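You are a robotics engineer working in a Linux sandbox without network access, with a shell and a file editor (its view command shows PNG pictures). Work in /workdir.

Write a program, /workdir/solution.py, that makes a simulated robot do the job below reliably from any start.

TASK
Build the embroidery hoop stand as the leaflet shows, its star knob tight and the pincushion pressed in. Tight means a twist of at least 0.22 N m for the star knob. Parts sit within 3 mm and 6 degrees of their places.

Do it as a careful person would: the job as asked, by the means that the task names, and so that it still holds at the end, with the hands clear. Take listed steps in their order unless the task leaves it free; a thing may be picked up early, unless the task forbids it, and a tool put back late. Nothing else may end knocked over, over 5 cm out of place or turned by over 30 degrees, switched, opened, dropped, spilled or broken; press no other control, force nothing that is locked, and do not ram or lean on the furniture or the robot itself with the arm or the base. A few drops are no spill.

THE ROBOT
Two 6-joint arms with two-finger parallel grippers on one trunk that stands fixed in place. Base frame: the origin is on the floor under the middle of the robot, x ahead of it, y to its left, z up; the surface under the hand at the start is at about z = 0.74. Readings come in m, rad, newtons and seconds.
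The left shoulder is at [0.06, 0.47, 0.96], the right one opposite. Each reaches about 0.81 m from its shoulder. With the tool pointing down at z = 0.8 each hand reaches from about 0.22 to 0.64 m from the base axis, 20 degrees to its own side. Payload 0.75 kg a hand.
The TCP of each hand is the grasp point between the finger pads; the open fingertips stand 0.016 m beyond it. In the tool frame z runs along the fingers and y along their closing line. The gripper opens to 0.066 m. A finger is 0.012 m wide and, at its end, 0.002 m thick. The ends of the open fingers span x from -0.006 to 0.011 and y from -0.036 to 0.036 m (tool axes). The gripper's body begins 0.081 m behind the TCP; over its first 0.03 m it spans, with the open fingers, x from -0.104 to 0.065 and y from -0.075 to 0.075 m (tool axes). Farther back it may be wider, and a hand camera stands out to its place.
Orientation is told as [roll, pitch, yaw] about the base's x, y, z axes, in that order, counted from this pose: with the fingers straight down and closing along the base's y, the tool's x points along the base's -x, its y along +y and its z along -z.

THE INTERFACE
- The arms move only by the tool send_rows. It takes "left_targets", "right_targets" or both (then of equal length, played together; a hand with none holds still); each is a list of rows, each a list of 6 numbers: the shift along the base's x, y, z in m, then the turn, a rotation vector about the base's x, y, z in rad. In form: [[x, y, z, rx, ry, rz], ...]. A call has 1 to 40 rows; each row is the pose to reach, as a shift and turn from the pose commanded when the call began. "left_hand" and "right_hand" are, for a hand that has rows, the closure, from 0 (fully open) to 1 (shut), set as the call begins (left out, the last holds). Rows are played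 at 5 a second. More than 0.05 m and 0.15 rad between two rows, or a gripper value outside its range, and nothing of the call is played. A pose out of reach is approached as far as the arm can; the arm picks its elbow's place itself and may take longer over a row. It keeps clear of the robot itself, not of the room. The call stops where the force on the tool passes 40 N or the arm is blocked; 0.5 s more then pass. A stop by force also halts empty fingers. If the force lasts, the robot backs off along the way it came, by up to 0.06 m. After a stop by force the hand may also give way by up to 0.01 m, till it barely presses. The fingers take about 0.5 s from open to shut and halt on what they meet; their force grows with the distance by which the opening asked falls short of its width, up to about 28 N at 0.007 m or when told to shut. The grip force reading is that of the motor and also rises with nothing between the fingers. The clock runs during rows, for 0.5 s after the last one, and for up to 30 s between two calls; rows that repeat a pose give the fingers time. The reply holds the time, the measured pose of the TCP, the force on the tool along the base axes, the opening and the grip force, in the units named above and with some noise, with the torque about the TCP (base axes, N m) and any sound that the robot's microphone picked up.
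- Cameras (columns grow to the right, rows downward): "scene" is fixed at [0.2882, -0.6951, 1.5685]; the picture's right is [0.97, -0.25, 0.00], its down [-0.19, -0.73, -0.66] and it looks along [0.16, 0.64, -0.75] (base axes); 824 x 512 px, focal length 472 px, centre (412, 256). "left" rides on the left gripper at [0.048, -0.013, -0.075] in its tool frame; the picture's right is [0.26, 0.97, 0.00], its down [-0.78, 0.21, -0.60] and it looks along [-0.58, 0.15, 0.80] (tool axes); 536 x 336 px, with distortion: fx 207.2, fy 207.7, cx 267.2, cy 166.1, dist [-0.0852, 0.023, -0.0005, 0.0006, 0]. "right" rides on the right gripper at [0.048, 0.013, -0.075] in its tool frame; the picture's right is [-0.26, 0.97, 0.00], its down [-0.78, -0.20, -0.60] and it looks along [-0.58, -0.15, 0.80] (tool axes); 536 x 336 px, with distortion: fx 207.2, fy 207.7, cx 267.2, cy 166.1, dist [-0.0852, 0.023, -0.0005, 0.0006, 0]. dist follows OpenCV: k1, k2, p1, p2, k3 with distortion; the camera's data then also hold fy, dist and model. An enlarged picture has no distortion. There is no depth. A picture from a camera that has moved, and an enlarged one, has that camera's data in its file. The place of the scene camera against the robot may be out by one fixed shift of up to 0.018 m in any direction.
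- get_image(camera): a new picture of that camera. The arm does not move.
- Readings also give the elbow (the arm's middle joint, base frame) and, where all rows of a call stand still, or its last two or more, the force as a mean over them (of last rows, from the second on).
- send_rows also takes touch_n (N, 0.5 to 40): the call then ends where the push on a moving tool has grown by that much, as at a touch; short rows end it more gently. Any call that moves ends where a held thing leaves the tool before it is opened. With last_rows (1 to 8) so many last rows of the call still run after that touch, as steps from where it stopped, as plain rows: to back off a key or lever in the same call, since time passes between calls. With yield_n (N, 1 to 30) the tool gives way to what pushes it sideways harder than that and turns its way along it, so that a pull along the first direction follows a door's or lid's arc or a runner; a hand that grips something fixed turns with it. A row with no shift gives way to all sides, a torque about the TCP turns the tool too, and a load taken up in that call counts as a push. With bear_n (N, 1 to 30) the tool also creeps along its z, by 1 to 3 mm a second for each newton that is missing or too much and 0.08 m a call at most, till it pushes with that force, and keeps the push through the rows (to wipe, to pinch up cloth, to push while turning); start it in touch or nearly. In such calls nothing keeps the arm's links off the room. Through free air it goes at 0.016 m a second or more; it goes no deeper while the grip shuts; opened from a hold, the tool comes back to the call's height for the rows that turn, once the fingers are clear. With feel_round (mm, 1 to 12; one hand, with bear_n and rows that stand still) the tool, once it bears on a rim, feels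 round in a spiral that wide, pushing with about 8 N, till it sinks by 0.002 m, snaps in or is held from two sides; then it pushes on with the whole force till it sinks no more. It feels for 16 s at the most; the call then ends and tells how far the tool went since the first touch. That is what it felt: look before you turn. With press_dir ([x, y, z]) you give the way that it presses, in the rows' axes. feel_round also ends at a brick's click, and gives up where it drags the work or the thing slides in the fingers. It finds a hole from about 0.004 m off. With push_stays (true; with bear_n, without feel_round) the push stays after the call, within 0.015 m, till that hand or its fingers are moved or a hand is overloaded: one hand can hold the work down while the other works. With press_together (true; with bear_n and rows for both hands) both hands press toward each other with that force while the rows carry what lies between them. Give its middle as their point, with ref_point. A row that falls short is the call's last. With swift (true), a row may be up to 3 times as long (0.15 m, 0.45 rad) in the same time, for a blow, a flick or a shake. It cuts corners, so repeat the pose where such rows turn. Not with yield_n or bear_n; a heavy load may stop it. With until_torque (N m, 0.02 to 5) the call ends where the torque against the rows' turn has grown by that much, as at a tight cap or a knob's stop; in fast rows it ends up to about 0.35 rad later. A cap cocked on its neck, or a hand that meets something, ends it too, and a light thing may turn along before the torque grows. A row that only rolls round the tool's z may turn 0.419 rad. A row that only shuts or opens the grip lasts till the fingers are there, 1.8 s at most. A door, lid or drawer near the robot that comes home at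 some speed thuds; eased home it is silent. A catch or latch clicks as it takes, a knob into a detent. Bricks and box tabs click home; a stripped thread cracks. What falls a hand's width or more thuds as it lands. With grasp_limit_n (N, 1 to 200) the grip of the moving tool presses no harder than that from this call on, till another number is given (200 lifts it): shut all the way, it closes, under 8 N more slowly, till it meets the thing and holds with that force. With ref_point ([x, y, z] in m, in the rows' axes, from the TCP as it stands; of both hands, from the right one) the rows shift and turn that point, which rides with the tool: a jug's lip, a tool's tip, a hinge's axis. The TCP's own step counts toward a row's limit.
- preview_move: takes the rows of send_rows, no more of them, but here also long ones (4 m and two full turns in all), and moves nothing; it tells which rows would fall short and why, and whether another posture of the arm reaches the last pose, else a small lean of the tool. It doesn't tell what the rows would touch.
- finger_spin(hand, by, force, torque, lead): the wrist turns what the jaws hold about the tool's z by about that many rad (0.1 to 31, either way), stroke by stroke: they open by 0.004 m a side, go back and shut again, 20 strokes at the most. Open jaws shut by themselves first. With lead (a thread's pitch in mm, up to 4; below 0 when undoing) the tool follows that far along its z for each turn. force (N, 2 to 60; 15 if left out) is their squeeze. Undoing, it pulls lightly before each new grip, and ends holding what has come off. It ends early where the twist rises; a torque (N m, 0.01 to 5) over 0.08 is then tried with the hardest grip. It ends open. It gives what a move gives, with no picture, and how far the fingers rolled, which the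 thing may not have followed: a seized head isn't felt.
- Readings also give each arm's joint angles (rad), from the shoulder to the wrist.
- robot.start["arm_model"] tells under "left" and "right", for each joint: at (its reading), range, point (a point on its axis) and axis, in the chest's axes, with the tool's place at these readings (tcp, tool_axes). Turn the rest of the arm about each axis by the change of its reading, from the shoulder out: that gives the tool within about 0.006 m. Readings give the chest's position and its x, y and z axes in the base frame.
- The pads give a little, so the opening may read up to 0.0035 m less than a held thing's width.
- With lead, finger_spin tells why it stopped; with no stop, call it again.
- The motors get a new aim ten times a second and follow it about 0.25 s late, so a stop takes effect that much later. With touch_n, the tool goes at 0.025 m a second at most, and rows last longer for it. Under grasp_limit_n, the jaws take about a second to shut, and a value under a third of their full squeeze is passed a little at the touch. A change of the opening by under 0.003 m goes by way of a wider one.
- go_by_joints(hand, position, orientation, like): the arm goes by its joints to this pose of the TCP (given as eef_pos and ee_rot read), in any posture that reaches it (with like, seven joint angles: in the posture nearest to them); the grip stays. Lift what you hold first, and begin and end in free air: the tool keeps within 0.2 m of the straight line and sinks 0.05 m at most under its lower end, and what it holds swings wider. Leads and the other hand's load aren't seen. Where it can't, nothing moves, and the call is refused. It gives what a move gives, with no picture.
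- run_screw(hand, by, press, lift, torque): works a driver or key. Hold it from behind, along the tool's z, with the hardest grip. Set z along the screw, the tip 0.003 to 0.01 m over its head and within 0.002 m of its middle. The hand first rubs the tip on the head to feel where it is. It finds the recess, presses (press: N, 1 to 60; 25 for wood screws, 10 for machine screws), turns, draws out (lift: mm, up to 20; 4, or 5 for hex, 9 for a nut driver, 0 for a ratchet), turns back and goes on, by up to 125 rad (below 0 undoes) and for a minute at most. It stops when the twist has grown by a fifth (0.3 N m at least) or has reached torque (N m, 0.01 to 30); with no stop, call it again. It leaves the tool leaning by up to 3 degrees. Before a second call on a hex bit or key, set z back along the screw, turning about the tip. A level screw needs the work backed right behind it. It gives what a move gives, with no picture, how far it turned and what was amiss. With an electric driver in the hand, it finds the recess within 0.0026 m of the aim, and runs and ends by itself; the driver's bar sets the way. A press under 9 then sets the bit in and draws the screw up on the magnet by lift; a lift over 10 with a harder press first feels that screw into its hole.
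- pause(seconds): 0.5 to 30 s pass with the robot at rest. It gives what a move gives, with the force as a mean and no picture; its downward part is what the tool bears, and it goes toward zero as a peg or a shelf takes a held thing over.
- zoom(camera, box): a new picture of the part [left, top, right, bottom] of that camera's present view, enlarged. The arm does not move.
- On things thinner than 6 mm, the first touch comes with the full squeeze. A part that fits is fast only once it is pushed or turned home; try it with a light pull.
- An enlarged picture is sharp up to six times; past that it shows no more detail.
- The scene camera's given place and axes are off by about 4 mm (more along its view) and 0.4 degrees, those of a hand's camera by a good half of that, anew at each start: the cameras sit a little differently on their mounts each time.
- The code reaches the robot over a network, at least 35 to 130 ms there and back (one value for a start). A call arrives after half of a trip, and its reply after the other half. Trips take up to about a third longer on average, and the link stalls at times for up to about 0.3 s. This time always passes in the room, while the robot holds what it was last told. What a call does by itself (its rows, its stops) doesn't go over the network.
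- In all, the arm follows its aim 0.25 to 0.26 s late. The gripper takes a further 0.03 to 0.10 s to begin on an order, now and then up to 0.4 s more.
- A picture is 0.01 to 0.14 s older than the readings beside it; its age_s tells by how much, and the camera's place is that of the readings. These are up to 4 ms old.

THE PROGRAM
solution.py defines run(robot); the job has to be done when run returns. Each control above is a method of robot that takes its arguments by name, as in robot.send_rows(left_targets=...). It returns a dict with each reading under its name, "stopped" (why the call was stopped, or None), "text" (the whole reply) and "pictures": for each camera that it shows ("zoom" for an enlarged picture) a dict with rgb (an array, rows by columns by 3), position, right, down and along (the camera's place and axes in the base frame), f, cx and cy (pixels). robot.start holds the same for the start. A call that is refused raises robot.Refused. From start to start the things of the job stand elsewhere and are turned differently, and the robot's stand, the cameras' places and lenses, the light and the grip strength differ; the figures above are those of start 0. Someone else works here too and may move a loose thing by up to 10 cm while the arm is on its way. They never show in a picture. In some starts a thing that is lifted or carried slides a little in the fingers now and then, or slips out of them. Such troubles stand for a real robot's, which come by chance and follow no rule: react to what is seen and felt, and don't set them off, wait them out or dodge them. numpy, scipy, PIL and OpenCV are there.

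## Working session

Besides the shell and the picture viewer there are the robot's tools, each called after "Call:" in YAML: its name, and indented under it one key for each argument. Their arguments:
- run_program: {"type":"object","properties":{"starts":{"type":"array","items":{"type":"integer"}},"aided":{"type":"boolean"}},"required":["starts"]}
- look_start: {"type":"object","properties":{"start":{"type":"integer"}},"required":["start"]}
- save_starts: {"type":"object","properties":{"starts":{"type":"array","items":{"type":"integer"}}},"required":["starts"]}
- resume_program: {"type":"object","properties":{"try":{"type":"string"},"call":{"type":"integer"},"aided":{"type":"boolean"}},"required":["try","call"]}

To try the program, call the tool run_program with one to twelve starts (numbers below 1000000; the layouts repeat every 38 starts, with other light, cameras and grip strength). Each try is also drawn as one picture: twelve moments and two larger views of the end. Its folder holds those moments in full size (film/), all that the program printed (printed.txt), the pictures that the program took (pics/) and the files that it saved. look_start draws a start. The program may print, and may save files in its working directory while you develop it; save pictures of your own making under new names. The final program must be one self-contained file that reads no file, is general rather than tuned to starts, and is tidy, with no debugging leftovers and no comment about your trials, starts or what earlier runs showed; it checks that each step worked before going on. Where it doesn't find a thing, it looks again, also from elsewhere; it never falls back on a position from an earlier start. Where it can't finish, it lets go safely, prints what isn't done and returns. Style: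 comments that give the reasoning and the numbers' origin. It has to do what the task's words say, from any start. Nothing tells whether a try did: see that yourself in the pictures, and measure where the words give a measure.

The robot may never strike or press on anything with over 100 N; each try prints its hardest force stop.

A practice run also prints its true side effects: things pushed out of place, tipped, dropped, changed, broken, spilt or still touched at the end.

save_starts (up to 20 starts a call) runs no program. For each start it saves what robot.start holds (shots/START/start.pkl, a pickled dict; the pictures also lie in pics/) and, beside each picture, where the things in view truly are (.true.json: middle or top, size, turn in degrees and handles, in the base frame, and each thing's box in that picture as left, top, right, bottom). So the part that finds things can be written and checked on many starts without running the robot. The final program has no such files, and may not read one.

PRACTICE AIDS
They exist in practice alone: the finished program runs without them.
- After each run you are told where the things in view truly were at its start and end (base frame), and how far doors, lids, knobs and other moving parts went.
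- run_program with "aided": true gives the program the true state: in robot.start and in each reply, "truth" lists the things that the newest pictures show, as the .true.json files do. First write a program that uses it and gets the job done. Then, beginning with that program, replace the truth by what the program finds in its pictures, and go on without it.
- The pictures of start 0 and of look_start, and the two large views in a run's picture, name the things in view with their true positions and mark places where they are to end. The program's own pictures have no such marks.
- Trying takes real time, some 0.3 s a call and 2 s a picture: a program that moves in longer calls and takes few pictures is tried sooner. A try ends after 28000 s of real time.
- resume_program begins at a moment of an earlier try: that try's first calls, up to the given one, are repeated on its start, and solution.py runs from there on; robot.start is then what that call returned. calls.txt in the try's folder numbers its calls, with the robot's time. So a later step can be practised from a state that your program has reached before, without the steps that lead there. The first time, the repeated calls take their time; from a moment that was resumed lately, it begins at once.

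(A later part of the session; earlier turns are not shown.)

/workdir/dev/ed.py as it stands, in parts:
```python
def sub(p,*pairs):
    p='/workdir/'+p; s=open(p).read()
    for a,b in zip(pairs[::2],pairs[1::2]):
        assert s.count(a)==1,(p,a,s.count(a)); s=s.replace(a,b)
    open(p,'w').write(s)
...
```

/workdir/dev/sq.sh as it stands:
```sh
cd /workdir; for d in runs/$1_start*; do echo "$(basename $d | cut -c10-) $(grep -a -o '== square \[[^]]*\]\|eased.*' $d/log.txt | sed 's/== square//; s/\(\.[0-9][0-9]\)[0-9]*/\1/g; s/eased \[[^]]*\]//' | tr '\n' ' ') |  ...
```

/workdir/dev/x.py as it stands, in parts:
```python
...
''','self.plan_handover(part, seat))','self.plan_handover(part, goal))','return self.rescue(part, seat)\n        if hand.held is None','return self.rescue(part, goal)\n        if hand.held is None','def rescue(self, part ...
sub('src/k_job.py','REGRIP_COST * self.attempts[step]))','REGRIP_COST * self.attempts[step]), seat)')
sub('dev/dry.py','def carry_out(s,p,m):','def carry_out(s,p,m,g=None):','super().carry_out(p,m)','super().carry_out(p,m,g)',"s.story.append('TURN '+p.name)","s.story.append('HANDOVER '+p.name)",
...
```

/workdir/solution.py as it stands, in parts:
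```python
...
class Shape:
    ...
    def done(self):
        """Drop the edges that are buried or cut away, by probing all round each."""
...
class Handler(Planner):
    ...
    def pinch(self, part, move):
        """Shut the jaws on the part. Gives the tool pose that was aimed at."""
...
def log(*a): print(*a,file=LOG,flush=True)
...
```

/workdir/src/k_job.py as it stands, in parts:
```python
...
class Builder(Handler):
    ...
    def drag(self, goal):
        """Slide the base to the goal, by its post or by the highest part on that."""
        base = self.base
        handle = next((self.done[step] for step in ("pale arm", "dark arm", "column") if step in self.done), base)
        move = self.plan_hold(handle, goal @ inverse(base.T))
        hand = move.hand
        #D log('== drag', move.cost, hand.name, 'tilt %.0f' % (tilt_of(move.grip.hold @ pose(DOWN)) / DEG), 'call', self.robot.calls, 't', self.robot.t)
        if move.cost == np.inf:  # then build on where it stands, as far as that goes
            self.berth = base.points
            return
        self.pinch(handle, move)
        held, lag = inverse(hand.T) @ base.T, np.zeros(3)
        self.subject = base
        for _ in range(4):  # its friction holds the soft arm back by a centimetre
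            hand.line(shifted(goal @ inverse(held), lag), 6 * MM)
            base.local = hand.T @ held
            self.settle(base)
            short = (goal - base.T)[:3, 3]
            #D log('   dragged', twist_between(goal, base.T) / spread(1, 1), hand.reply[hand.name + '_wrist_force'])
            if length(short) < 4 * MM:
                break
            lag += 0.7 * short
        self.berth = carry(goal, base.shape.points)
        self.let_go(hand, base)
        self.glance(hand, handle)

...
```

Call:
run_program:
  starts: [90,123,115,117,164,100,87,112]
  aided: true

```text
start 90: the program ran to its end; ended at 1470 s after 766 calls; force stops 0; side effects: none; picture: runs/042_start90/film.png
truly, at the start (base frame, m): hoop stand base middle [0.546, 0.006, 0.785], turned -171.0 degrees; round column middle [0.354, 0.073, 0.758], turned -174.0 degrees; dark cross arm middle [0.412, 0.161, 0.756], turned 10.0 degrees; pale cross arm middle [0.61, 0.168, 0.756], turned 10.0 degrees; thick washer middle [0.359, -0.011, 0.743], turned -47.0 degrees; rose cotton spool middle [0.367, -0.293, 0.776], turned -4.0 degrees; lugged inner hoop middle [0.614, 0.381, 0.764], turned -59.0 degrees; dark outer hoop middle [0.573, -0.235, 0.763], turned -12.0 degrees; hoop leg middle [0.435, -0.155, 0.791], turned -90.0 degrees; hoop leg middle [0.435, -0.215, 0.791], turned -90.0 degrees; hoop leg middle [0.435, -0.275, 0.791], turned -90.0 degrees; hoop leg middle [0.435, -0.335, 0.791], turned -90.0 degrees; star knob middle [0.375, -0.078, 0.751], turned 80.0 degrees; pincushion middle [0.309, -0.199, 0.761], turned -118.0 degrees; hoop parts board middle [0.495, 0.305, 0.748], turned -90.0 degrees; leg parts board middle [0.495, -0.245,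 0.755], turned -90.0 degrees
truly, at the end (base frame, m): hoop stand base middle [0.416, 0.007, 0.785], turned -178.0 degrees; round column middle [0.452, 0.008, 0.782], turned -86.0 degrees; dark cross arm middle [0.451, 0.009, 0.807], turned 2.0 degrees; pale cross arm middle [0.451, 0.008, 0.807], turned -88.0 degrees; rose cotton spool middle [0.335, -0.037, 0.784], turned 44.0 degrees; lugged inner hoop middle [0.45, 0.009, 0.892], turned 2.0 degrees; dark outer hoop middle [0.45, 0.015, 0.894], turned 2.0 degrees; hoop leg middle [0.449, 0.068, 0.849], turned 32.0 degrees; hoop leg middle [0.453, -0.052, 0.849], turned 49.0 degrees; hoop leg middle [0.391, 0.006, 0.849], turned -102.0 degrees; hoop leg middle [0.511, 0.011, 0.849], turned -132.0 degrees; star knob middle [0.451, 0.009, 0.83], turned -54.0 degrees; pincushion middle [0.333, 0.042, 0.776], turned 24.0 degrees; hoop parts board middle [0.495, 0.305, 0.748], turned -90.0 degrees; leg parts board middle [0.495, -0.245, 0.755], turned -90.0 degrees
The knob withstands 0.36 N m.

start 123: the program ran to its end; ended at 1223 s after 661 calls; force stops 0; side effects: none; picture: runs/042_start123/film.png
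truly, at the start (base frame, m): hoop stand base middle [0.529, -0.034, 0.785], turned 162.0 degrees; round column middle [0.368, -0.252, 0.774], turned -113.0 degrees; dark cross arm middle [0.41, 0.27, 0.763], turned -90.0 degrees; pale cross arm middle [0.347, 0.271, 0.763], turned -90.0 degrees; thick washer middle [0.31, -0.418, 0.743], turned 111.0 degrees; rose cotton spool middle [0.47, -0.47, 0.76], turned -176.0 degrees; lugged inner hoop middle [0.57, 0.341, 0.764], turned 92.0 degrees; dark outer hoop middle [0.537, -0.31, 0.763], turned -147.0 degrees; hoop leg middle [0.43, -0.203, 0.791], turned -96.0 degrees; hoop leg middle [0.423, -0.263, 0.791], turned -96.0 degrees; hoop leg middle [0.417, -0.323, 0.791], turned -96.0 degrees; hoop leg middle [0.41, -0.382, 0.791], turned -96.0 degrees; star knob middle [0.315, -0.311, 0.754], turned 124.0 degrees; pincushion middle [0.321, -0.082, 0.761], turned 11.0 degrees; leg parts board middle [0.48, -0.3, 0.755], turned -96.0 degrees; hoop parts board middle [0.475, 0.27, 0.748], turned -90.0 degrees
truly, at the end (base frame, m): hoop stand base middle [0.429, -0.083, 0.785], turned 174.0 degrees; round column middle [0.463, -0.088, 0.782], turned -147.0 degrees; dark cross arm middle [0.463, -0.087, 0.807], turned -4.0 degrees; pale cross arm middle [0.463, -0.087, 0.807], turned -96.0 degrees; thick washer middle [0.463, -0.087, 0.817], turned -25.0 degrees; rose cotton spool middle [0.343, -0.116, 0.784], turned 5.0 degrees; lugged inner hoop middle [0.462, -0.086, 0.892], turned -5.0 degrees; dark outer hoop middle [0.464, -0.081, 0.894], turned -6.0 degrees; hoop leg middle [0.403, -0.082, 0.849], turned 141.0 degrees; hoop leg middle [0.457, -0.147, 0.849], turned -80.0 degrees; hoop leg middle [0.523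, -0.092, 0.849], turned 126.0 degrees; hoop leg middle [0.469, -0.027, 0.849], turned -95.0 degrees; star knob middle [0.464, -0.087, 0.83], turned -160.0 degrees; pincushion middle [0.351, -0.037, 0.776], turned 92.0 degrees; leg parts board middle [0.48, -0.3, 0.755], turned -96.0 degrees; hoop parts board middle [0.475, 0.27, 0.748], turned -90.0 degrees
The knob withstands 0.41 N m.

start 115: the program ran to its end; ended at 1296 s after 672 calls; force stops 0; side effects: none; picture: runs/042_start115/film.png
truly, at the start (base frame, m): hoop stand base middle [0.492, -0.063, 0.785], turned -89.0 degrees; round column middle [0.656, -0.064, 0.758], turned 88.0 degrees; dark cross arm middle [0.413, 0.199, 0.763], turned -89.0 degrees; pale cross arm middle [0.31, 0.166, 0.747], turned 92.0 degrees; thick washer middle [0.398, -0.232, 0.759], turned 167.0 degrees; rose cotton spool middle [0.355, -0.122, 0.76], turned 16.0 degrees; lugged inner hoop middle [0.579, 0.269, 0.764], turned 114.0 degrees; dark outer hoop middle [0.615, -0.428, 0.759], turned 138.0 degrees; hoop leg middle [0.448, -0.246, 0.791], turned -93.0 degrees; hoop leg middle [0.445, -0.306, 0.791], turned -93.0 degrees; hoop leg middle [0.442, -0.366, 0.791], turned -93.0 degrees; hoop leg middle [0.439, -0.426, 0.791], turned -93.0 degrees; star knob middle [0.625, -0.229, 0.767], turned 145.0 degrees; pincushion middle [0.442, -0.525, 0.761], turned 172.0 degrees; hoop parts board middle [0.478, 0.201, 0.748], turned -89.0 degrees; leg parts board middle [0.503, -0.339, 0.755], turned -93.0 degrees
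truly, at the end (base frame, m): hoop stand base middle [0.454, -0.074, 0.785], turned -55.0 degrees; round column middle [0.432, -0.046, 0.782], turned 87.0 degrees; dark cross arm middle [0.434, -0.046, 0.807], turned 124.0 degrees; pale cross arm middle [0.433, -0.046, 0.807], turned 34.0 degrees; rose cotton spool middle [0.535, -0.117, 0.784], turned 9.0 degrees; lugged inner hoop middle [0.433, -0.045, 0.892], turned 124.0 degrees; dark outer hoop middle [0.428, -0.049, 0.894], turned 125.0 degrees; hoop leg middle [0.384, -0.079, 0.849], turned 5.0 degrees; hoop leg middle [0.467, -0.095, 0.849], turned 96.0 degrees; hoop leg middle [0.4, 0.004, 0.849], turned -61.0 degrees; hoop leg middle [0.483, -0.012, 0.849], turned -99.0 degrees; star knob middle [0.433, -0.046, 0.83], turned 137.0 degrees; pincushion middle [0.47, -0.163, 0.776], turned -33.0 degrees
The knob withstands 0.39 N m.

start 117: the program ran to its end; ended at 1221 s after 648 calls; force stops 0; side effects: none; picture: runs/042_start117/film.png
truly, at the start (base frame, m): hoop stand base middle [0.519, 0.007, 0.785], turned -90.0 degrees; round column middle [0.31, -0.234, 0.765], turned 16.0 degrees; dark cross arm middle [0.548, 0.237, 0.763], turned 179.0 degrees; pale cross arm middle [0.357, 0.248, 0.763], turned 141.0 degrees; thick washer middle [0.311, -0.373, 0.743], turned -157.0 degrees; rose cotton spool middle [0.53, -0.151, 0.776], turned 145.0 degrees; lugged inner hoop middle [0.555, 0.363, 0.764], turned 79.0 degrees; dark outer hoop middle [0.575, -0.348, 0.76], turned 125.0 degrees; hoop leg middle [0.423, -0.159, 0.791], turned -92.0 degrees; hoop leg middle [0.422, -0.219, 0.791], turned -92.0 degrees; hoop leg middle [0.42, -0.279, 0.791], turned -92.0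 degrees; hoop leg middle [0.418, -0.339, 0.791], turned -92.0 degrees; star knob middle [0.388, -0.426, 0.751], turned -52.0 degrees; pincushion middle [0.638, 0.009, 0.761], turned -80.0 degrees; hoop parts board middle [0.482, 0.304, 0.748], turned -89.0 degrees; leg parts board middle [0.481, -0.251, 0.755], turned -92.0 degrees
truly, at the end (base frame, m): hoop stand base middle [0.375, -0.005, 0.785], turned -83.0 degrees; round column middle [0.37, 0.03, 0.782], turned 102.0 degrees; dark cross arm middle [0.37, 0.03, 0.807], turned 96.0 degrees; pale cross arm middle [0.37, 0.03, 0.807], turned 6.0 degrees; rose cotton spool middle [0.426, -0.081, 0.784], turned 164.0 degrees; lugged inner hoop middle [0.37, 0.031, 0.892], turned 96.0 degrees; dark outer hoop middle [0.365, 0.031, 0.894], turned 97.0 degrees; hoop leg middle [0.363, 0.09, 0.849], turned -2.0 degrees; hoop leg middle [0.377, -0.029, 0.849], turned 82.0 degrees; hoop leg middle [0.311, 0.024, 0.849], turned 37.0 degrees; hoop leg middle [0.43, 0.036, 0.849], turned -129.0 degrees; star knob middle [0.37, 0.03, 0.83], turned 168.0 degrees; pincushion middle [0.347, -0.091, 0.776], turned -62.0 degrees; hoop parts board middle [0.482, 0.304, 0.748], turned -89.0 degrees; leg parts board middle [0.481, -0.251, 0.755], turned -92.0 degrees
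The knob withstands 0.38 N m.

start 164: the program ran to its end; ended at 1317 s after 706 calls; force stops 0; side effects: none; picture: runs/042_start164/film.png
truly, at the start (base frame, m): hoop stand base middle [0.487, 0.04, 0.785], turned 6.0 degrees; round column middle [0.311, -0.125, 0.774], turned 0.0 degrees; dark cross arm middle [0.352, 0.202, 0.763], turned -178.0 degrees; pale cross arm middle [0.329, 0.348, 0.763], turned -107.0 degrees; thick washer middle [0.42, -0.088, 0.743], turned 137.0 degrees; rose cotton spool middle [0.363, -0.422, 0.76], turned -122.0 degrees; lugged inner hoop middle [0.538, 0.375, 0.764], turned -15.0 degrees; dark outer hoop middle [0.499, -0.257, 0.763], turned -143.0 degrees; hoop leg middle [0.386, -0.157, 0.791], turned -93.0 degrees; hoop leg middle [0.383, -0.217, 0.791], turned -93.0 degrees; hoop leg middle [0.38, -0.277, 0.791], turned -93.0 degrees; hoop leg middle [0.377, -0.337, 0.791], turned -93.0 degrees; star knob middle [0.263, -0.331, 0.759], turned -92.0 degrees; pincushion middle [0.496, -0.253, 0.768], turned -93.0 degrees; hoop parts board middle [0.469, 0.29, 0.748], turned -88.0 degrees; hoop stand leaflet middle [0.759, 0.115, 0.873], turned -89.0 degrees
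truly, at the end (base frame, m): hoop stand base middle [0.391, 0.015, 0.785], turned 12.0 degrees; round column middle [0.358, 0.008, 0.782], turned 104.0 degrees; dark cross arm middle [0.357, 0.008, 0.807], turned -168.0 degrees; pale cross arm middle [0.357, 0.008, 0.807], turned 102.0 degrees; rose cotton spool middle [0.463, 0.073, 0.784], turned -157.0 degrees; lugged inner hoop middle [0.357, 0.007, 0.892], turned -77.0 degrees; dark outer hoop middle [0.359, 0.002, 0.894], turned -169.0 degrees; hoop leg middle [0.344, 0.067, 0.849], turned 104.0 degrees; hoop leg middle [0.416, 0.021, 0.849], turned 16.0 degrees; hoop leg middle [0.299, -0.005, 0.849], turned 156.0 degrees; hoop leg middle [0.369, -0.051, 0.849], turned -95.0 degrees; star knob middle [0.357, 0.008, 0.83], turned -161.0 degrees; pincushion middle [0.48, -0.004, 0.776], turned -98.0 degrees; leg parts board middle [0.441, -0.25, 0.755], turned -93.0 degrees; hoop parts board middle [0.469, 0.29, 0.748], turned -88.0 degrees
Trouble at the step 'knob': the fingers do not get round the knob.
The knob withstands 0.42 N m.

start 100: the program ran to its end; ended at 1277 s after 671 calls; force stops 0; side effects: none; picture: runs/042_start100/film.png
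truly, at the start (base frame, m): hoop stand base middle [0.49, 0.061, 0.785], turned -14.0 degrees; round column middle [0.498, -0.375, 0.758], turned -66.0 degrees; dark cross arm middle [0.463, 0.364, 0.763], turned -87.0 degrees; pale cross arm middle [0.4, 0.361, 0.763], turned -87.0 degrees; thick washer middle [0.431, -0.081, 0.759], turned -53.0 degrees; rose cotton spool middle [0.358, -0.297, 0.753], turned -89.0 degrees; lugged inner hoop middle [0.607, 0.421, 0.764], turned 179.0 degrees; dark outer hoop middle [0.604, -0.199, 0.763], turned -140.0 degrees; hoop leg middle [0.485, -0.105, 0.791], turned -90.0 degrees; hoop leg middle [0.485, -0.165, 0.791], turned -90.0 degrees; hoop leg middle [0.485, -0.225, 0.791], turned -90.0 degrees; hoop leg middle [0.485, -0.285, 0.791], turned -90.0 degrees; star knob middle [0.365, -0.198, 0.751], turned 94.0 degrees; pincushion middle [0.694, 0.138, 0.761], turned -56.0 degrees; hoop parts board middle [0.528, 0.367, 0.748], turned -87.0 degrees; leg parts board middle [0.545, -0.195, 0.755], turned -90.0 degrees
truly, at the end (base frame, m): hoop stand base middle [0.464, 0.062, 0.785], turned 4.0 degrees; round column middle [0.43, 0.06, 0.782], turned -133.0 degrees; dark cross arm middle [0.43, 0.06, 0.807], turned 5.0 degrees; pale cross arm middle [0.429, 0.06, 0.807], turned 94.0 degrees; thick washer middle [0.43, 0.06, 0.817], turned 24.0 degrees; rose cotton spool middle [0.543, 0.109, 0.784], turned 23.0 degrees; lugged inner hoop middle [0.429, 0.061, 0.892], turned 95.0 degrees; dark outer hoop middle [0.429, 0.055, 0.894], turned -175.0 degrees; hoop leg middle [0.434, 0.0, 0.849], turned -148.0 degrees; hoop leg middle [0.37, 0.055, 0.849], turned -99.0 degrees; hoop leg middle [0.489, 0.065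, 0.849], turned -143.0 degrees; hoop leg middle [0.425, 0.12, 0.849], turned -100.0 degrees; star knob middle [0.43, 0.06, 0.83], turned 66.0 degrees; pincushion middle [0.549, 0.03, 0.776], turned -102.0 degrees; hoop parts board middle [0.528, 0.367, 0.748], turned -87.0 degrees
The knob withstands 0.36 N m.

start 87: the program ran to its end; ended at 1376 s after 724 calls; force stops 0; side effects: none; picture: runs/042_start87/film.png
truly, at the start (base frame, m): hoop stand base middle [0.602, 0.129, 0.785], turned -89.0 degrees; round column middle [0.48, -0.298, 0.758], turned -30.0 degrees; dark cross arm middle [0.59, 0.505, 0.763], turned -5.0 degrees; pale cross arm middle [0.41, 0.407, 0.763], turned 117.0 degrees; thick washer middle [0.45, 0.004, 0.743], turned -17.0 degrees; rose cotton spool middle [0.401, -0.103, 0.776], turned 114.0 degrees; lugged inner hoop middle [0.642, 0.346, 0.764], turned -179.0 degrees; dark outer hoop middle [0.648, -0.226, 0.761], turned 151.0 degrees; hoop leg middle [0.486, -0.059, 0.791], turned -90.0 degrees; hoop leg middle [0.486, -0.119, 0.791], turned -90.0 degrees; hoop leg middle [0.486, -0.179, 0.791], turned -90.0 degrees; hoop leg middle [0.486, -0.239, 0.791], turned -90.0 degrees; star knob middle [0.368, -0.182, 0.751], turned 175.0 degrees; pincushion middle [0.422, 0.224, 0.761], turned 101.0 degrees; hoop parts board middle [0.557, 0.405, 0.748], turned -88.0 degrees; leg parts board middle [0.546, -0.149, 0.755], turned -90.0 degrees
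truly, at the end (base frame, m): hoop stand base middle [0.48, 0.085, 0.785], turned -23.0 degrees; round column middle [0.447, 0.099, 0.782], turned 170.0 degrees; dark cross arm middle [0.448, 0.098, 0.807], turned -21.0 degrees; pale cross arm middle [0.447, 0.098, 0.807], turned 69.0 degrees; thick washer middle [0.447, 0.098, 0.817], turned -103.0 degrees; rose cotton spool middle [0.572, 0.091, 0.784], turned 120.0 degrees; lugged inner hoop middle [0.448, 0.098, 0.892], turned 159.0 degrees; dark outer hoop middle [0.446, 0.094, 0.894], turned 156.0 degrees; hoop leg middle [0.469, 0.154, 0.849], turned -142.0 degrees; hoop leg middle [0.426, 0.042, 0.849], turned -110.0 degrees; hoop leg middle [0.392, 0.12, 0.849], turned -131.0 degrees; hoop leg middle [0.503, 0.076, 0.849], turned -111.0 degrees; star knob middle [0.447, 0.098, 0.83], turned 77.0 degrees; pincushion middle [0.54, 0.018, 0.776], turned 83.0 degrees; hoop parts board middle [0.557, 0.405, 0.748], turned -88.0 degrees
Trouble at the step 'spool': the base is not where it was.
The knob withstands 0.44 N m.
Trouble at the step 'first leg': the pale arm is not where it was.

start 112: the program ran to its end; ended at 1246 s after 666 calls; force stops 0; side effects: none; picture: runs/042_start112/film.png
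truly, at the start (base frame, m): hoop stand base middle [0.549, 0.024, 0.785], turned -83.0 degrees; round column middle [0.354, -0.055, 0.758], turned 98.0 degrees; dark cross arm middle [0.44, 0.261, 0.763], turned -77.0 degrees; pale cross arm middle [0.33, 0.161, 0.756], turned -123.0 degrees; thick washer middle [0.449, -0.405, 0.743], turned -114.0 degrees; rose cotton spool middle [0.321, -0.113, 0.76], turned 131.0 degrees; lugged inner hoop middle [0.601, 0.36, 0.764], turned -98.0 degrees; dark outer hoop middle [0.554, -0.249, 0.763], turned -140.0 degrees; hoop leg middle [0.435, -0.155, 0.791], turned -90.0 degrees; hoop leg middle [0.435, -0.215, 0.791], turned -90.0 degrees; hoop leg middle [0.435, -0.275, 0.791], turned -90.0 degrees; hoop leg middle [0.435, -0.335, 0.791], turned -90.0 degrees; star knob middle [0.319, -0.288, 0.758], turned -83.0 degrees; pincushion middle [0.55, -0.245, 0.768], turned -90.0 degrees; leg parts board middle [0.495, -0.245, 0.755], turned -90.0 degrees; hoop parts board middle [0.48, 0.321, 0.748], turned -95.0 degrees
truly, at the end (base frame, m): hoop stand base middle [0.404, 0.013, 0.785], turned -74.0 degrees; round column middle [0.394, 0.046, 0.782], turned 54.0 degrees; dark cross arm middle [0.394, 0.046, 0.807], turned 106.0 degrees; pale cross arm middle [0.394, 0.047, 0.807], turned 16.0 degrees; thick washer middle [0.394, 0.046, 0.817], turned -110.0 degrees; rose cotton spool middle [0.468, -0.054, 0.784], turned -170.0 degrees; lugged inner hoop middle [0.394, 0.047, 0.892], turned -165.0 degrees; dark outer hoop middle [0.389, 0.046, 0.894], turned 108.0 degrees; hoop leg middle [0.336, 0.031, 0.849], turned 0.0 degrees; hoop leg middle [0.41, -0.011, 0.849], turned -70.0 degrees; hoop leg middle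 [0.378, 0.104, 0.849], turned -94.0 degrees; hoop leg middle [0.452, 0.063, 0.849], turned -132.0 degrees; star knob middle [0.394, 0.047, 0.83], turned 46.0 degrees; pincushion middle [0.391, -0.076, 0.776], turned 149.0 degrees; hoop parts board middle [0.48, 0.321, 0.748], turned -95.0 degrees
The knob withstands 0.44 N m.
```

```bash
cd /workdir; cp dev/solution_037.py solution.py; sh dev/sq.sh 042 | cut -c1-250; grep -a -c pushed runs/042*/log.txt | tr '\n' ' '; n=$(grep -a -n "TROUBLE the pale" runs/042_start87/log.txt | cut -d: -f1); sed -n "$((n-36)),$((n+60))p" runs/042_start87/log.txt | grep -a -v "guess\|orient\|approach lean" | cut -c1-250 | head -56
```

```text
100  [-2.52 -3.65]  -0.09  [-0.69 -1.22]  -0.11  [0.22 0.3 ]  |  0.8 0.9 1.3 0.6  == clamp 0.9 
112  [-2.18 -3.73]  0.02  [-0.66 -1.48]  -0.00  [0.28 0.07]  | outer 0.9 yaw 2  1.1 0.9 0.4 0.2  == clamp 3.6 == clamp 1.6 
115  [-2.32 -3.59]  -0.25  [-1.22 -2.13]  -0.17  [-0.44 -1.08]  |  1.1 1.4 0.5 1.1  == clamp -0.9 
117  [-1.58 -3.47]  0.00  [-0.72 -1.92]  -0.25  [ 0.23 -0.27]  |  0.8 1.3 1.6 1.1  == clamp 0.1 
123  [-2.2  -3.78]  -0.08  [-0.16 -0.64]  | dark  0.9 yaw 2  2.0 0.9 1.0 1.1  == clamp 0.1 
164  [-2.5  -3.75]  -0.12  [-1.11 -1.99]  -0.32  [-0.23 -0.9 ]  |  0.7 1.0 1.0 0.2  == clamp -3.2 == clamp -1.9 
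87  [-1.78 -3.3 ]  -0.10  [-0.98 -2.03]  -0.20  [-0.31 -0.85]  | dark  0.7 yaw 2 pale  1.0 yaw 2 inner 0.7 yaw 2  2.2 2.2 2.2 0.8  == clamp -0.8 
90  [-2.47 -3.66]  -0.08  [-1.35 -1.84]  -0.10  [-0.43 -0.68]  |  0.2 0.3 0.1 0.7  == clamp -0.0 
runs/042_start100/log.txt:0 runs/042_start112/log.txt:0 runs/042_start115/log.txt:0 runs/042_start117/log.txt:0 runs/042_start123/log.txt:0 runs/042_start164/log.txt:0 runs/042_start87/log.txt:0 runs/042_start90/log.txt:0    at grip [ 0.54  0.75  0.05  0.31 -0.14  0.22] open 50
   gripped 31.2 of 32.0 [ 0.94  0.65  0.07  0.32 -0.28  0.21] t 966.0
     eased [1.0, -1.8, 0.6] -0.10150294180066571
   before [-1.78 -3.3 ]
   spot 2.39 [-0.23 -0.07  0.1 ]
   spot 2.41 [-0.04  0.18  0.08]
v61   watch WIDE off [ 0.27 -0.24  0.52 -1.65 -1.97 -0.  ] sup [0.69 0.66 0.73 0.67] slid 1.4 drift [-0.58  0.3   0.43] [1.15 0.07 1.69]
   sought [-0.91 -1.97]
v62   watch WIDE off [ 0.16 -0.17  0.59 -1.74 -1.72 -0.  ] sup [0.7  0.65 0.74 0.68] slid 0.4 drift [-0.42  0.19  0.46] [ 1.31 -0.03  1.74]
== square [-0.98 -2.03] 0.9813257848655204 left tilt 10 call 520 t 981.4
v63   glance pale arm [ 71.41 472.2   77.08  96.82] drift [ 0.01 -0.13  0.09  0.12  0.06  0.  ] moved [-0.02  0.3  -0.   -0.04 -0.02 -0.01]
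   at grip [ 0.84 -0.    2.59  0.26  0.32  0.03] open 50
   at grip [ 0.56  1.    2.19  0.51  0.32 -0.05] open 50
   at grip [0.17 0.5  2.38 0.43 0.46 0.02] open 50
   gripped 31.2 of 32.0 [ 0.56  0.5   2.69  0.46  0.35 -0.05] t 999.7
     eased [-1.9, 0.4, 0.0] -0.20420778618236488
   before [-0.98 -2.03]
   spot 2.38 [-0.23 -0.07  0.1 ]
   spot 2.41 [0.02 0.18 0.08]
v64   watch WIDE off [-0.   -0.48 -0.03 -1.39 -0.37 -0.  ] sup [0.71 0.6  0.73 0.68] slid 1.4 drift [-0.03  0.1  -0.2 ] [ 1.73 -0.19  1.82]
   sought [-0.28 -0.98]
v65   watch WIDE off [-0.06 -0.7  -0.06 -1.53 -0.14 -0.  ] sup [0.71 0.55 0.73 0.67] slid 0.3 drift [ 0.1   0.06 -0.11] [ 1.81 -0.27  1.86]
== square [-0.31 -0.85] 0.8320972040502481 left tilt 10 call 538 t 1011.5
slide [-0.01 -0.05  0.    0.    0.    0.49] cost 7.1 reach [0.54 0.69] []
== drag 0.8320972040502481 left tilt 10 call 538 t 1011.5
v66   glance pale arm [ 71.05 480.11  75.16  99.66] drift [ 0.17 -0.07  0.09  0.05 -0.1   0.01] moved [-0.37  0.16 -0.   -0.02  0.02 -0.06]
   at grip [ 0.52  0.4   1.09  0.69 -0.05  0.23] open 54
   gripped 31.0 of 32.0 [ 0.72  0.4   0.99  0.68 -0.07  0.24] t 1025.5
   dragged [ 2.19  6.63 -0.05 -0.09 -0.02 -0.36] [-1.2, 2.9, 0.9]
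   dragged [ 1.7   3.9  -0.05 -0.09 -0.02  0.27] [-2.7, 3.6, 0.6]
   dragged [ 1.09  1.03 -0.05 -0.09 -0.02  0.39] [0.8, 2.7, -0.4]
v67   glance pale arm [ 48.88 506.73  36.4  124.69] drift [0.86 0.64 0.61 0.49 0.31 0.44] moved [-1.52 -1.51 -0.03 -0.09 -0.15 -4.22]
TROUBLE the pale arm is not where it was t 1036.6
  LOOK 3 truth [([0.448, 0.098, 0.807], 0)] base diff [array([-2.11, 24.63,  1.9 ])]
  look_for pale arm [0.44 0.12 0.81] 0.10788470824094919 5 (array([443.9 , 120.15, 807.26]), np.float64(0.7205273750532725), np.float64(0.143164597354932))
v68== carry leg cost 1.8 left tilt 40 from [ 0.48 -0.04  0.74] to [0.47 0.18 0.8 ] gates call 574 t 1082.1
v69   glance leg [78.53 84.06 78.53 84.06] drift [-0.13 -0.2   0.47 -0.08  0.02 -0.01] moved [ 0.26  0.47 -0.02  0.01 -0.    0.11]
   at grip [-0.31  0.68 -0.9  -0.04  0.11  0.09] open 36
   gripped 12.9 of 14.0 [ 0.15  0.95 -0.89  0.04 -0.08  0.17] t 1104.4
   spot 2.34 [-0.23 -0.07  0.1 ]
v70   watch WIDE off [ 2.07 -1.4  41.55 -2.57 -1.08 -0.01] sup [0.72 0.59 0.78 0.66] slid 1.9 drift [-0.34  1.71 -0.84] [ 0.06 -0.14  1.11]
     hover [-0.2   2.16 15.26] F [-5.5, 3.1, -2.0] w 12.9 t 1128.5
v71   watch  off [ 0.12  0.9  15.15 -0.47 -0.06 -0.  ] sup [0.71 0.74 0.71 0.69] slid 0.9 drift [-0.43  1.57 -1.05] [ 0.32 -0.15  0.62]
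     peck 11.0 [0.75 0.43 8.4 ] F [4.8, -1.4, 1.0] w 12.9 t 1131.8
v72   watch  off [ 0.32  0.42  8.46 -0.46  0.33  0.  ] sup [0.7  0.69 0.7  0.68] slid 0.3 drift [-0.63  1.75 -0.87] [ 0.59 -0.38  0.25]
     sink 0.0 [0.38 0.84 0.62] F [3.1, -0.2, -0.5] w 12.9 t 1134.3
v73   watch WIDE off [ 0.06  0.79 -1.26  0.22  0.11  0.  ] sup [0.37 0.67 0.77 0.69] slid 0.3 drift [-0.85  1.93 -0.96] [ 0.58 -0.5   0.74]
== carry leg cost 2.5 right tilt 45 from [ 0.48 -0.22  0.74] to [0.5 0.1 0.8] gates call 598 t 1138.0
v74   glance leg [78.03 94.46 78.03 94.46] drift [-0.59 -0.02  0.67  0.06  0.08  0.01] moved [ 0.54  0.02 -0.01 -0.01 -0.    0.  ]
   at grip [ 0.38 -0.37  1.59  0.02 -0.58  0.24] open 36
   gripped 12.8 of 14.0 [ 0.47 -0.65  1.31 -0.09 -0.59  0.3 ] t 1153.6
   spot 2.32 [0.04 0.24 0.1 ]
v75   watch WIDE off [-0.36  2.65 41.97 -0.96  0.65 -0.  ] sup [0.68 0.58 0.75 0.64] slid 1.2 drift [-0.1   0.69  0.03] [0.37 0.31 0.  ]
     hover [-1.55 -1.24 16.34] F [-4.3, -6.0, -2.1] w 12.8 t 1182.4
v76   watch  off [-1.18 -0.42 16.74 -0.26  0.1  -0.  ] sup [0.83 0.59 0.69 0.67] slid 0.4 drift [0.44 0.61 0.99] [-0.07  0.45  0.29]
     peck 11.0 [-0.3  -2.15  8.21] F [-6.5, -10.6, 0.6] w 12.8 t 1186.0
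```

```bash
cd /workdir/dev; cat > /tmp/e4.py <<'E'
from ed import *
sub('src/k_job.py','''        self.pinch(handle, move)
        held, lag''','''        self.pinch(handle, move)
        self.done.pop("arms square", None)  # as a handle, they get turned within their play
        held, lag''')
E
PYTHONPATH=. python /tmp/e4.py; python dry.py 5 | cut -c1-300; cd ..; sh dev/build.sh; cp solution.py dev/solution_043.py; cp -r src dev/src_043; python -m pyflakes solution.py 2>&1 | head; grep -c "#D\|truth\|log(" solution.py; grep -n "#D\|truth\| log(\|open(" solution.py | head; wc -l solution.py; diff <(cat dev/solution_037.py) solution.py | grep '^>' | cut -c1-150; python -c "
import random; s=[random.randrange(200,1000000) for _ in range(15)]; print(s,[x%38 for x in s])"
```

```text
5 t=750 calls 277 pics 145 cpu 11: slide [-0.12  0.02  0.  ] [0.55 0.61], DRAG l30 1.1, spool R0/0, pincus R0/0, column R20/0, dark a L10/1, pale a L10/2, washer R20/1, knob R20/1, spin 0.0, spin 0.0, spin 0.0, leg R30/1, leg R30/1, leg R10/0, leg R0/0, inner  L0/0, outer  R10/2, clamp L0/0
11:42:08
python3.13: No module named pyflakes
1
2876 solution.py
>     def belies(self, body):
>         """Whether enough of the body should be in view to tell that it is not there."""
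>         share, visible = self.support(body)
>         return (0.55 * body.plain - share) * visible > 5
> 
>        "pale arm", "leg", "leg", "leg", "leg", "washer"]
>         self.casts, self.brink, self.holes = {}, np.zeros(2), []
>         self.pushed = []  # things that were seen to have left their places while another one was looked for
>         """Whether a guess lies outside the known things, between the table's edge and the leaflet with its look-alikes."""
>         others = [other for other in self.standing(*self.pushed) if other.name not in SLABS]
>         return (all((other.distance(core) < -1.5 * MM).mean() < 0.2 for other in others)
>                 and all(easel.distance(core).max() > -10 * MM for easel in self.no_go)
>                 and body.centre[0] > self.brink @ [1, body.centre[1]] - 40 * MM)
>         for body in self.standing(*self.pushed):
>     def note_pushed(self, views, centre, radius):
>         """A thing may have pushed its neighbours along, and now lie where they are thought to be."""
>         loose = [body for body in self.things if body.parent is None and body.name not in SLABS]
>         near = [body for body in loose if length(body.centre - centre) < radius + body.shape.radius]
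>         fit = Fit(views, near, {body: self.freedom(body, 1.5) for body in near}, self.things, (2.5, 1.2, 0.6))
>         self.pushed = [body for body in loose if body in self.pushed or fit.belies(body)]
> 
>         self.note_pushed(views, centre, radius)
>     def relocate(self, body):
>     def find_again(self, body):
>         self.relocate(body)
>         for other in self.pushed:
>             self.relocate(other)
> 
>     "base": [((*POST, z), a, 18 if a % 180 else 12, z > 30) for a in range(0, 360, 90) for z in (30, 50)],
>         skin, bystanders = gripper_skin(round(kit[-1].opening / MM)), self.standing(handle.chain()[-1])
>         for i in np.flatnonzero(cost.min(0) < np.inf):  # a leaning gripper's body sweeps low over the table
>             room = self.clearance(np.linspace(tools[i], motion @ tools[i], 12), skin, bystanders).min()
>             cost[:, i] += max(5 - room / MM, 0)
>     def spot(self, hand, points, from_above=False):
>         """Bring the other hand's camera to where it sees the points, as a rule from the side."""
>         tilts, steepness_cost = ((0, 12, 25, 40), -2) if from_above else ((23, 38, 51), 1)
>                  for aside in range(-60, 61, 20) for tilt in tilts for distance in (0.2, 0.26, 0.32, 0.42)]
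>         cost = spotter.strain(tools) + 3 * length(eyes - middle) + steepness_cost * ways[:, 2] \
>             if fit.belies(body):
>         while tries[None] < 3 and tries[gate := self.next_gate(part, seat)] < 7:
> ASKEW = 0.85 * DEG  # of the cross arms, which puts the legs about 1 mm from their places
> AMPLE = 0.35  # a fifth more, in case the wrist's friction grows with its load
>         The twist builds up over the last 2 rad, and soon after that the fingers ride
>         off the lobes. So read it bit by bit, more often once it rises, and give it
>         three more bits at most once it is tight.
>             excess = np.array(self.twists) - np.median(self.twists)
>             means = np.convolve(excess, [0.5, 0.5])[-5:-1]
>             if means[-1] > AMPLE or means[0] > TIGHT:
>                 print(f"The knob withstands {means.max():.2f} N m.")
>     def find_skews(self, arms):
>         """How the cross arms are turned against the base. Each is sought by itself, or the plainest would decide for all."""
>         base, knob, seat = self.base, self.the("knob"), self.seat("knob tight")
>         self.look_over(knob, seat, lying(3, 4))
>         views = [self.snap(hand.camera, np.vstack([body.points for body in (base, *arms)])) for hand in self.hands]
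>         search(views, [base, self.the("spool"), self.the("pincushion")], base, lying(1.5, 2.5), self.blockers)
>         for arm in arms:
>             search(views, [arm], arm, lying(0.3, 2.5), self.blockers)
>             arm.attach(arm.parent)
>         self.watch(knob, seat, True)
>         return np.angle(np.exp([4j * (yaw_of(arm.T) - yaw_of(base.T)) for arm in arms])) / 4
> 
>         skews = self.find_skews([arm.parent, arm])
>         if abs(skews.mean()) < ASKEW or move.cost == np.inf or self.attempts["arms square"] > 5:
>         # The pads give by some degrees, and the arms yield by a degree in about 14 rows.
>         turned = axis @ upright(0, -skews[1] - 3 * DEG * np.sign(skews.mean())) @ inverse(axis)
>         hand.drive([hand.by_wrist(hand.joints_for(turned @ hand.T), TIPS)[0]] * round(14 * abs(skews.mean()) / DEG))
>             self.spot(hand, carry(hoop.T, grid([-10, 10], [-96], [3, 12]) * MM), from_above=True)
>         if abs(skew) < (3 if move.cost < 6 and self.attempts["clamp in place"] < 4 else 5.5) * DEG:
>         self.done.pop("arms square", None)  # as a handle, they get turned within their play
[378475, 254371, 139465, 829307, 937967, 787040, 324230, 757856, 3015, 98614, 900283, 636506, 391730, 777045, 292892] [33, 37, 5, 33, 13, 22, 14, 22, 13, 4, 25, 6, 26, 21, 26]
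```

Call:
run_program:
  starts: [378475,254371,139465,829307,937967]

```text
start 378475: the program ran to its end; ended at 1136 s after 616 calls; force stops 0; side effects: none; picture: runs/043_start378475/film.png
truly, at the start (base frame, m): hoop stand base middle [0.483, 0.026, 0.785], turned -76.0 degrees; round column middle [0.28, 0.039, 0.758], turned -8.0 degrees; dark cross arm middle [0.386, 0.309, 0.763], turned -92.0 degrees; pale cross arm middle [0.328, 0.218, 0.763], turned 93.0 degrees; thick washer middle [0.303, -0.142, 0.753], turned -101.0 degrees; rose cotton spool middle [0.294, -0.085, 0.76], turned 89.0 degrees; lugged inner hoop middle [0.533, 0.374, 0.764], turned 116.0 degrees; dark outer hoop middle [0.505, -0.275, 0.763], turned -149.0 degrees; hoop leg middle [0.401, -0.164, 0.791], turned -99.0 degrees; hoop leg middle [0.392, -0.223, 0.791], turned -99.0 degrees; hoop leg middle [0.384, -0.283, 0.791], turned -99.0 degrees; hoop leg middle [0.375, -0.342, 0.791], turned -99.0 degrees; star knob middle [0.313, -0.025, 0.751], turned 39.0 degrees; pincushion middle [0.502, -0.27, 0.768], turned -99.0 degrees; hoop parts board middle [0.451, 0.307, 0.748], turned -92.0 degrees; leg parts board middle [0.447, -0.262, 0.755], turned -99.0 degrees
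truly, at the end (base frame, m): hoop stand base middle [0.427, 0.01, 0.785], turned -72.0 degrees; round column middle [0.416, 0.044, 0.782], turned 32.0 degrees; dark cross arm middle [0.416, 0.044, 0.807], turned -73.0 degrees; pale cross arm middle [0.416, 0.044, 0.807], turned 17.0 degrees; thick washer middle [0.416, 0.043, 0.817], turned 53.0 degrees; rose cotton spool middle [0.491, -0.055, 0.784], turned -3.0 degrees; lugged inner hoop middle [0.415, 0.044, 0.892], turned -163.0 degrees; dark outer hoop middle [0.41, 0.042, 0.894], turned 107.0 degrees; hoop leg middle [0.358, 0.026, 0.849], turned -148.0 degrees; hoop leg middle [0.434, -0.014, 0.849], turned -158.0 degrees; hoop leg middle [0.399, 0.101, 0.849], turned -148.0 degrees; hoop leg middle [0.473, 0.061, 0.849], turned -135.0 degrees; star knob middle [0.416, 0.044, 0.83], turned -113.0 degrees; pincushion middle [0.415, -0.079, 0.776], turned -79.0 degrees; hoop parts board middle [0.451, 0.307, 0.748], turned -92.0 degrees; leg parts board middle [0.447, -0.262, 0.755], turned -99.0 degrees
The knob withstands 0.38 N m.
The stand is built.

start 254371: the program ran to its end; ended at 1383 s after 733 calls; force stops 0; side effects: none; picture: runs/043_start254371/film.png
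truly, at the start (base frame, m): hoop stand base middle [0.614, 0.094, 0.785], turned -109.0 degrees; round column middle [0.42, -0.285, 0.774], turned -146.0 degrees; dark cross arm middle [0.466, 0.37, 0.763], turned -88.0 degrees; pale cross arm middle [0.403, 0.368, 0.763], turned -88.0 degrees; thick washer middle [0.372, -0.123, 0.743], turned 176.0 degrees; rose cotton spool middle [0.378, -0.354, 0.76], turned -29.0 degrees; lugged inner hoop middle [0.631, 0.436, 0.764], turned -101.0 degrees; dark outer hoop middle [0.604, -0.199, 0.763], turned -140.0 degrees; hoop leg middle [0.485, -0.105, 0.791], turned -90.0 degrees; hoop leg middle [0.485, -0.165, 0.791], turned -90.0 degrees; hoop leg middle [0.485, -0.225, 0.791], turned -90.0 degrees; hoop leg middle [0.485, -0.285, 0.791], turned -90.0 degrees; star knob middle [0.476, -0.363, 0.751], turned 171.0 degrees; pincushion middle [0.399, 0.083, 0.761], turned -105.0 degrees; hoop parts board middle [0.531, 0.372, 0.748], turned -88.0 degrees; leg parts board middle [0.545, -0.195, 0.755], turned -90.0 degrees
truly, at the end (base frame, m): hoop stand base middle [0.44, 0.049, 0.785], turned -88.0 degrees; round column middle [0.439, 0.084, 0.782], turned 6.0 degrees; dark cross arm middle [0.439, 0.085, 0.807], turned 93.0 degrees; pale cross arm middle [0.439, 0.084, 0.807], turned -179.0 degrees; thick washer middle [0.439, 0.084, 0.817], turned -108.0 degrees; rose cotton spool middle [0.485, -0.031, 0.784], turned -76.0 degrees; lugged inner hoop middle [0.439, 0.085, 0.892], turned -178.0 degrees; dark outer hoop middle [0.433, 0.084, 0.894], turned 92.0 degrees; hoop leg middle [0.436, 0.145, 0.849], turned -177.0 degrees; hoop leg middle [0.442, 0.025, 0.849], turned -125.0 degrees; hoop leg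 middle [0.379, 0.083, 0.849], turned -118.0 degrees; hoop leg middle [0.499, 0.086, 0.849], turned -135.0 degrees; star knob middle [0.439, 0.084, 0.83], turned 4.0 degrees; pincushion middle [0.406, -0.034, 0.776], turned -118.0 degrees; hoop parts board middle [0.531, 0.372, 0.748], turned -88.0 degrees; leg parts board middle [0.545, -0.195, 0.755], turned -90.0 degrees
Trouble at the step 'column': the column has slipped out of the fingers.
Trouble at the step 'dark arm': the dark arm is not where it was.
The knob withstands 0.39 N m.
The stand is built.

start 139465: the program ran to its end; ended at 1288 s after 697 calls; force stops 0; side effects: none; picture: runs/043_start139465/film.png
truly, at the start (base frame, m): hoop stand base middle [0.514, -0.017, 0.785], turned -97.0 degrees; round column middle [0.376, -0.349, 0.774], turned 35.0 degrees; dark cross arm middle [0.599, 0.194, 0.763], turned 179.0 degrees; pale cross arm middle [0.333, 0.274, 0.756], turned -88.0 degrees; thick washer middle [0.383, -0.471, 0.743], turned -151.0 degrees; rose cotton spool middle [0.37, -0.147, 0.76], turned -7.0 degrees; lugged inner hoop middle [0.612, 0.331, 0.762], turned 81.0 degrees; dark outer hoop middle [0.554, -0.299, 0.763], turned -140.0 degrees; hoop leg middle [0.435, -0.205, 0.791], turned -90.0 degrees; hoop leg middle [0.435, -0.265, 0.791], turned -90.0 degrees; hoop leg middle [0.435, -0.325, 0.791], turned -90.0 degrees; hoop leg middle [0.435, -0.385, 0.791], turned -90.0 degrees; star knob middle [0.318, -0.423, 0.751], turned 77.0 degrees; pincushion middle [0.55, -0.295, 0.768], turned -90.0 degrees; leg parts board middle [0.495, -0.295, 0.755], turned -90.0 degrees; hoop parts board middle [0.494, 0.253, 0.748], turned -88.0 degrees
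truly, at the end (base frame, m): hoop stand base middle [0.407, -0.009, 0.785], turned -88.0 degrees; round column middle [0.404, 0.026, 0.782], turned 169.0 degrees; dark cross arm middle [0.405, 0.026, 0.807], turned 92.0 degrees; pale cross arm middle [0.405, 0.026, 0.807], turned -178.0 degrees; thick washer middle [0.405, 0.026, 0.817], turned -157.0 degrees; rose cotton spool middle [0.451, -0.089, 0.784], turned -102.0 degrees; lugged inner hoop middle [0.405, 0.027, 0.892], turned 2.0 degrees; dark outer hoop middle [0.401, 0.027, 0.894], turned 92.0 degrees; hoop leg middle [0.407, -0.033, 0.849], turned -161.0 degrees; hoop leg middle [0.346, 0.024, 0.849], turned -102.0 degrees; hoop leg middle [0.465, 0.028, 0.849], turned -131.0 degrees; hoop leg middle [0.403, 0.086, 0.849], turned -102.0 degrees; star knob middle [0.405, 0.026, 0.83], turned 140.0 degrees; pincushion middle [0.372, -0.092, 0.776], turned -21.0 degrees; leg parts board middle [0.496, -0.295, 0.755], turned -90.0 degrees; hoop parts board middle [0.494, 0.253, 0.748], turned -88.0 degrees
The knob withstands 0.39 N m.
The stand is built.

start 829307: the program ran to its end; ended at 1226 s after 677 calls; force stops 0; side effects: none; picture: runs/043_start829307/film.png
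truly, at the start (base frame, m): hoop stand base middle [0.483, 0.026, 0.785], turned -76.0 degrees; round column middle [0.28, 0.039, 0.758], turned -8.0 degrees; dark cross arm middle [0.386, 0.309, 0.763], turned -92.0 degrees; pale cross arm middle [0.328, 0.218, 0.763], turned 93.0 degrees; thick washer middle [0.303, -0.142, 0.753], turned -101.0 degrees; rose cotton spool middle [0.294, -0.085, 0.76], turned 89.0 degrees; lugged inner hoop middle [0.533, 0.374, 0.764], turned 116.0 degrees; dark outer hoop middle [0.505, -0.275, 0.763], turned -149.0 degrees; hoop leg middle [0.401, -0.164, 0.791], turned -99.0 degrees; hoop leg middle [0.392, -0.223, 0.791], turned -99.0 degrees; hoop leg middle [0.384, -0.283, 0.791], turned -99.0 degrees; hoop leg middle [0.375, -0.342, 0.791], turned -99.0 degrees; star knob middle [0.313, -0.025, 0.751], turned 39.0 degrees; pincushion middle [0.502, -0.27, 0.768], turned -99.0 degrees; hoop parts board middle [0.451, 0.307, 0.748], turned -92.0 degrees; leg parts board middle [0.447, -0.262, 0.755], turned -99.0 degrees
truly, at the end (base frame, m): hoop stand base middle [0.43, 0.005, 0.785], turned -75.0 degrees; round column middle [0.422, 0.039, 0.782], turned 115.0 degrees; dark cross arm middle [0.422, 0.039, 0.807], turned -77.0 degrees; pale cross arm middle [0.422, 0.039, 0.807], turned 14.0 degrees; thick washer middle [0.422, 0.039, 0.817], turned 152.0 degrees; rose cotton spool middle [0.491, -0.064, 0.784], turned 16.0 degrees; lugged inner hoop middle [0.422, 0.039, 0.892], turned -166.0 degrees; dark outer hoop middle [0.416, 0.038, 0.894], turned 105.0 degrees; hoop leg middle [0.363, 0.024, 0.849], turned -166.0 degrees; hoop leg middle [0.436, -0.02, 0.849], turned -89.0 degrees; hoop leg middle [0.408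, 0.097, 0.849], turned -151.0 degrees; hoop leg middle [0.48, 0.053, 0.849], turned -139.0 degrees; star knob middle [0.422, 0.039, 0.83], turned -106.0 degrees; pincushion middle [0.414, -0.084, 0.776], turned -134.0 degrees; hoop parts board middle [0.451, 0.307, 0.748], turned -92.0 degrees; leg parts board middle [0.447, -0.262, 0.755], turned -99.0 degrees
Trouble at the step 'knob tight': the fingers have slid off the knob.
The knob withstands 0.39 N m.
The stand is built.

start 937967: the program ran to its end; ended at 1306 s after 689 calls; force stops 0; side effects: none; picture: runs/043_start937967/film.png
truly, at the start (base frame, m): hoop stand base middle [0.521, 0.037, 0.785], turned -22.0 degrees; round column middle [0.379, -0.434, 0.758], turned 92.0 degrees; dark cross arm middle [0.432, 0.298, 0.763], turned -89.0 degrees; pale cross arm middle [0.369, 0.296, 0.763], turned -89.0 degrees; thick washer middle [0.357, -0.375, 0.751], turned 64.0 degrees; rose cotton spool middle [0.325, -0.325, 0.76], turned -137.0 degrees; lugged inner hoop middle [0.585, 0.31, 0.764], turned -93.0 degrees; dark outer hoop middle [0.554, -0.249, 0.763], turned -140.0 degrees; hoop leg middle [0.435, -0.155, 0.791], turned -90.0 degrees; hoop leg middle [0.435, -0.215, 0.791], turned -90.0 degrees; hoop leg middle [0.435, -0.275, 0.791], turned -90.0 degrees; hoop leg middle [0.435, -0.335, 0.791], turned -90.0 degrees; star knob middle [0.319, -0.092, 0.751], turned -109.0 degrees; pincushion middle [0.55, -0.245, 0.768], turned -90.0 degrees; hoop parts board middle [0.497, 0.299, 0.748], turned -89.0 degrees; leg parts board middle [0.495, -0.245, 0.755], turned -90.0 degrees
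truly, at the end (base frame, m): hoop stand base middle [0.435, 0.019, 0.785], turned -16.0 degrees; round column middle [0.402, 0.028, 0.782], turned 84.0 degrees; dark cross arm middle [0.401, 0.029, 0.807], turned -17.0 degrees; pale cross arm middle [0.402, 0.029, 0.807], turned 73.0 degrees; rose cotton spool middle [0.525, 0.036, 0.784], turned -44.0 degrees; lugged inner hoop middle [0.401, 0.03, 0.892], turned -107.0 degrees; dark outer hoop middle [0.4, 0.025, 0.894], turned 165.0 degrees; hoop leg middle [0.384, -0.029, 0.849], turned 119.0 degrees; hoop leg middle [0.344, 0.046, 0.849], turned -124.0 degrees; hoop leg middle [0.459, 0.011, 0.849], turned -136.0 degrees; hoop leg middle [0.419, 0.086, 0.849], turned -120.0 degrees; star knob middle [0.402, 0.029, 0.83], turned 142.0 degrees; pincushion middle [0.504, -0.04, 0.776], turned -150.0 degrees; leg parts board middle [0.495, -0.245, 0.755], turned -90.0 degrees; hoop parts board middle [0.497, 0.299, 0.748], turned -89.0 degrees
The knob withstands 0.38 N m.
Trouble at the step 'fourth leg': the leg is not where it was.
The stand is built.
```

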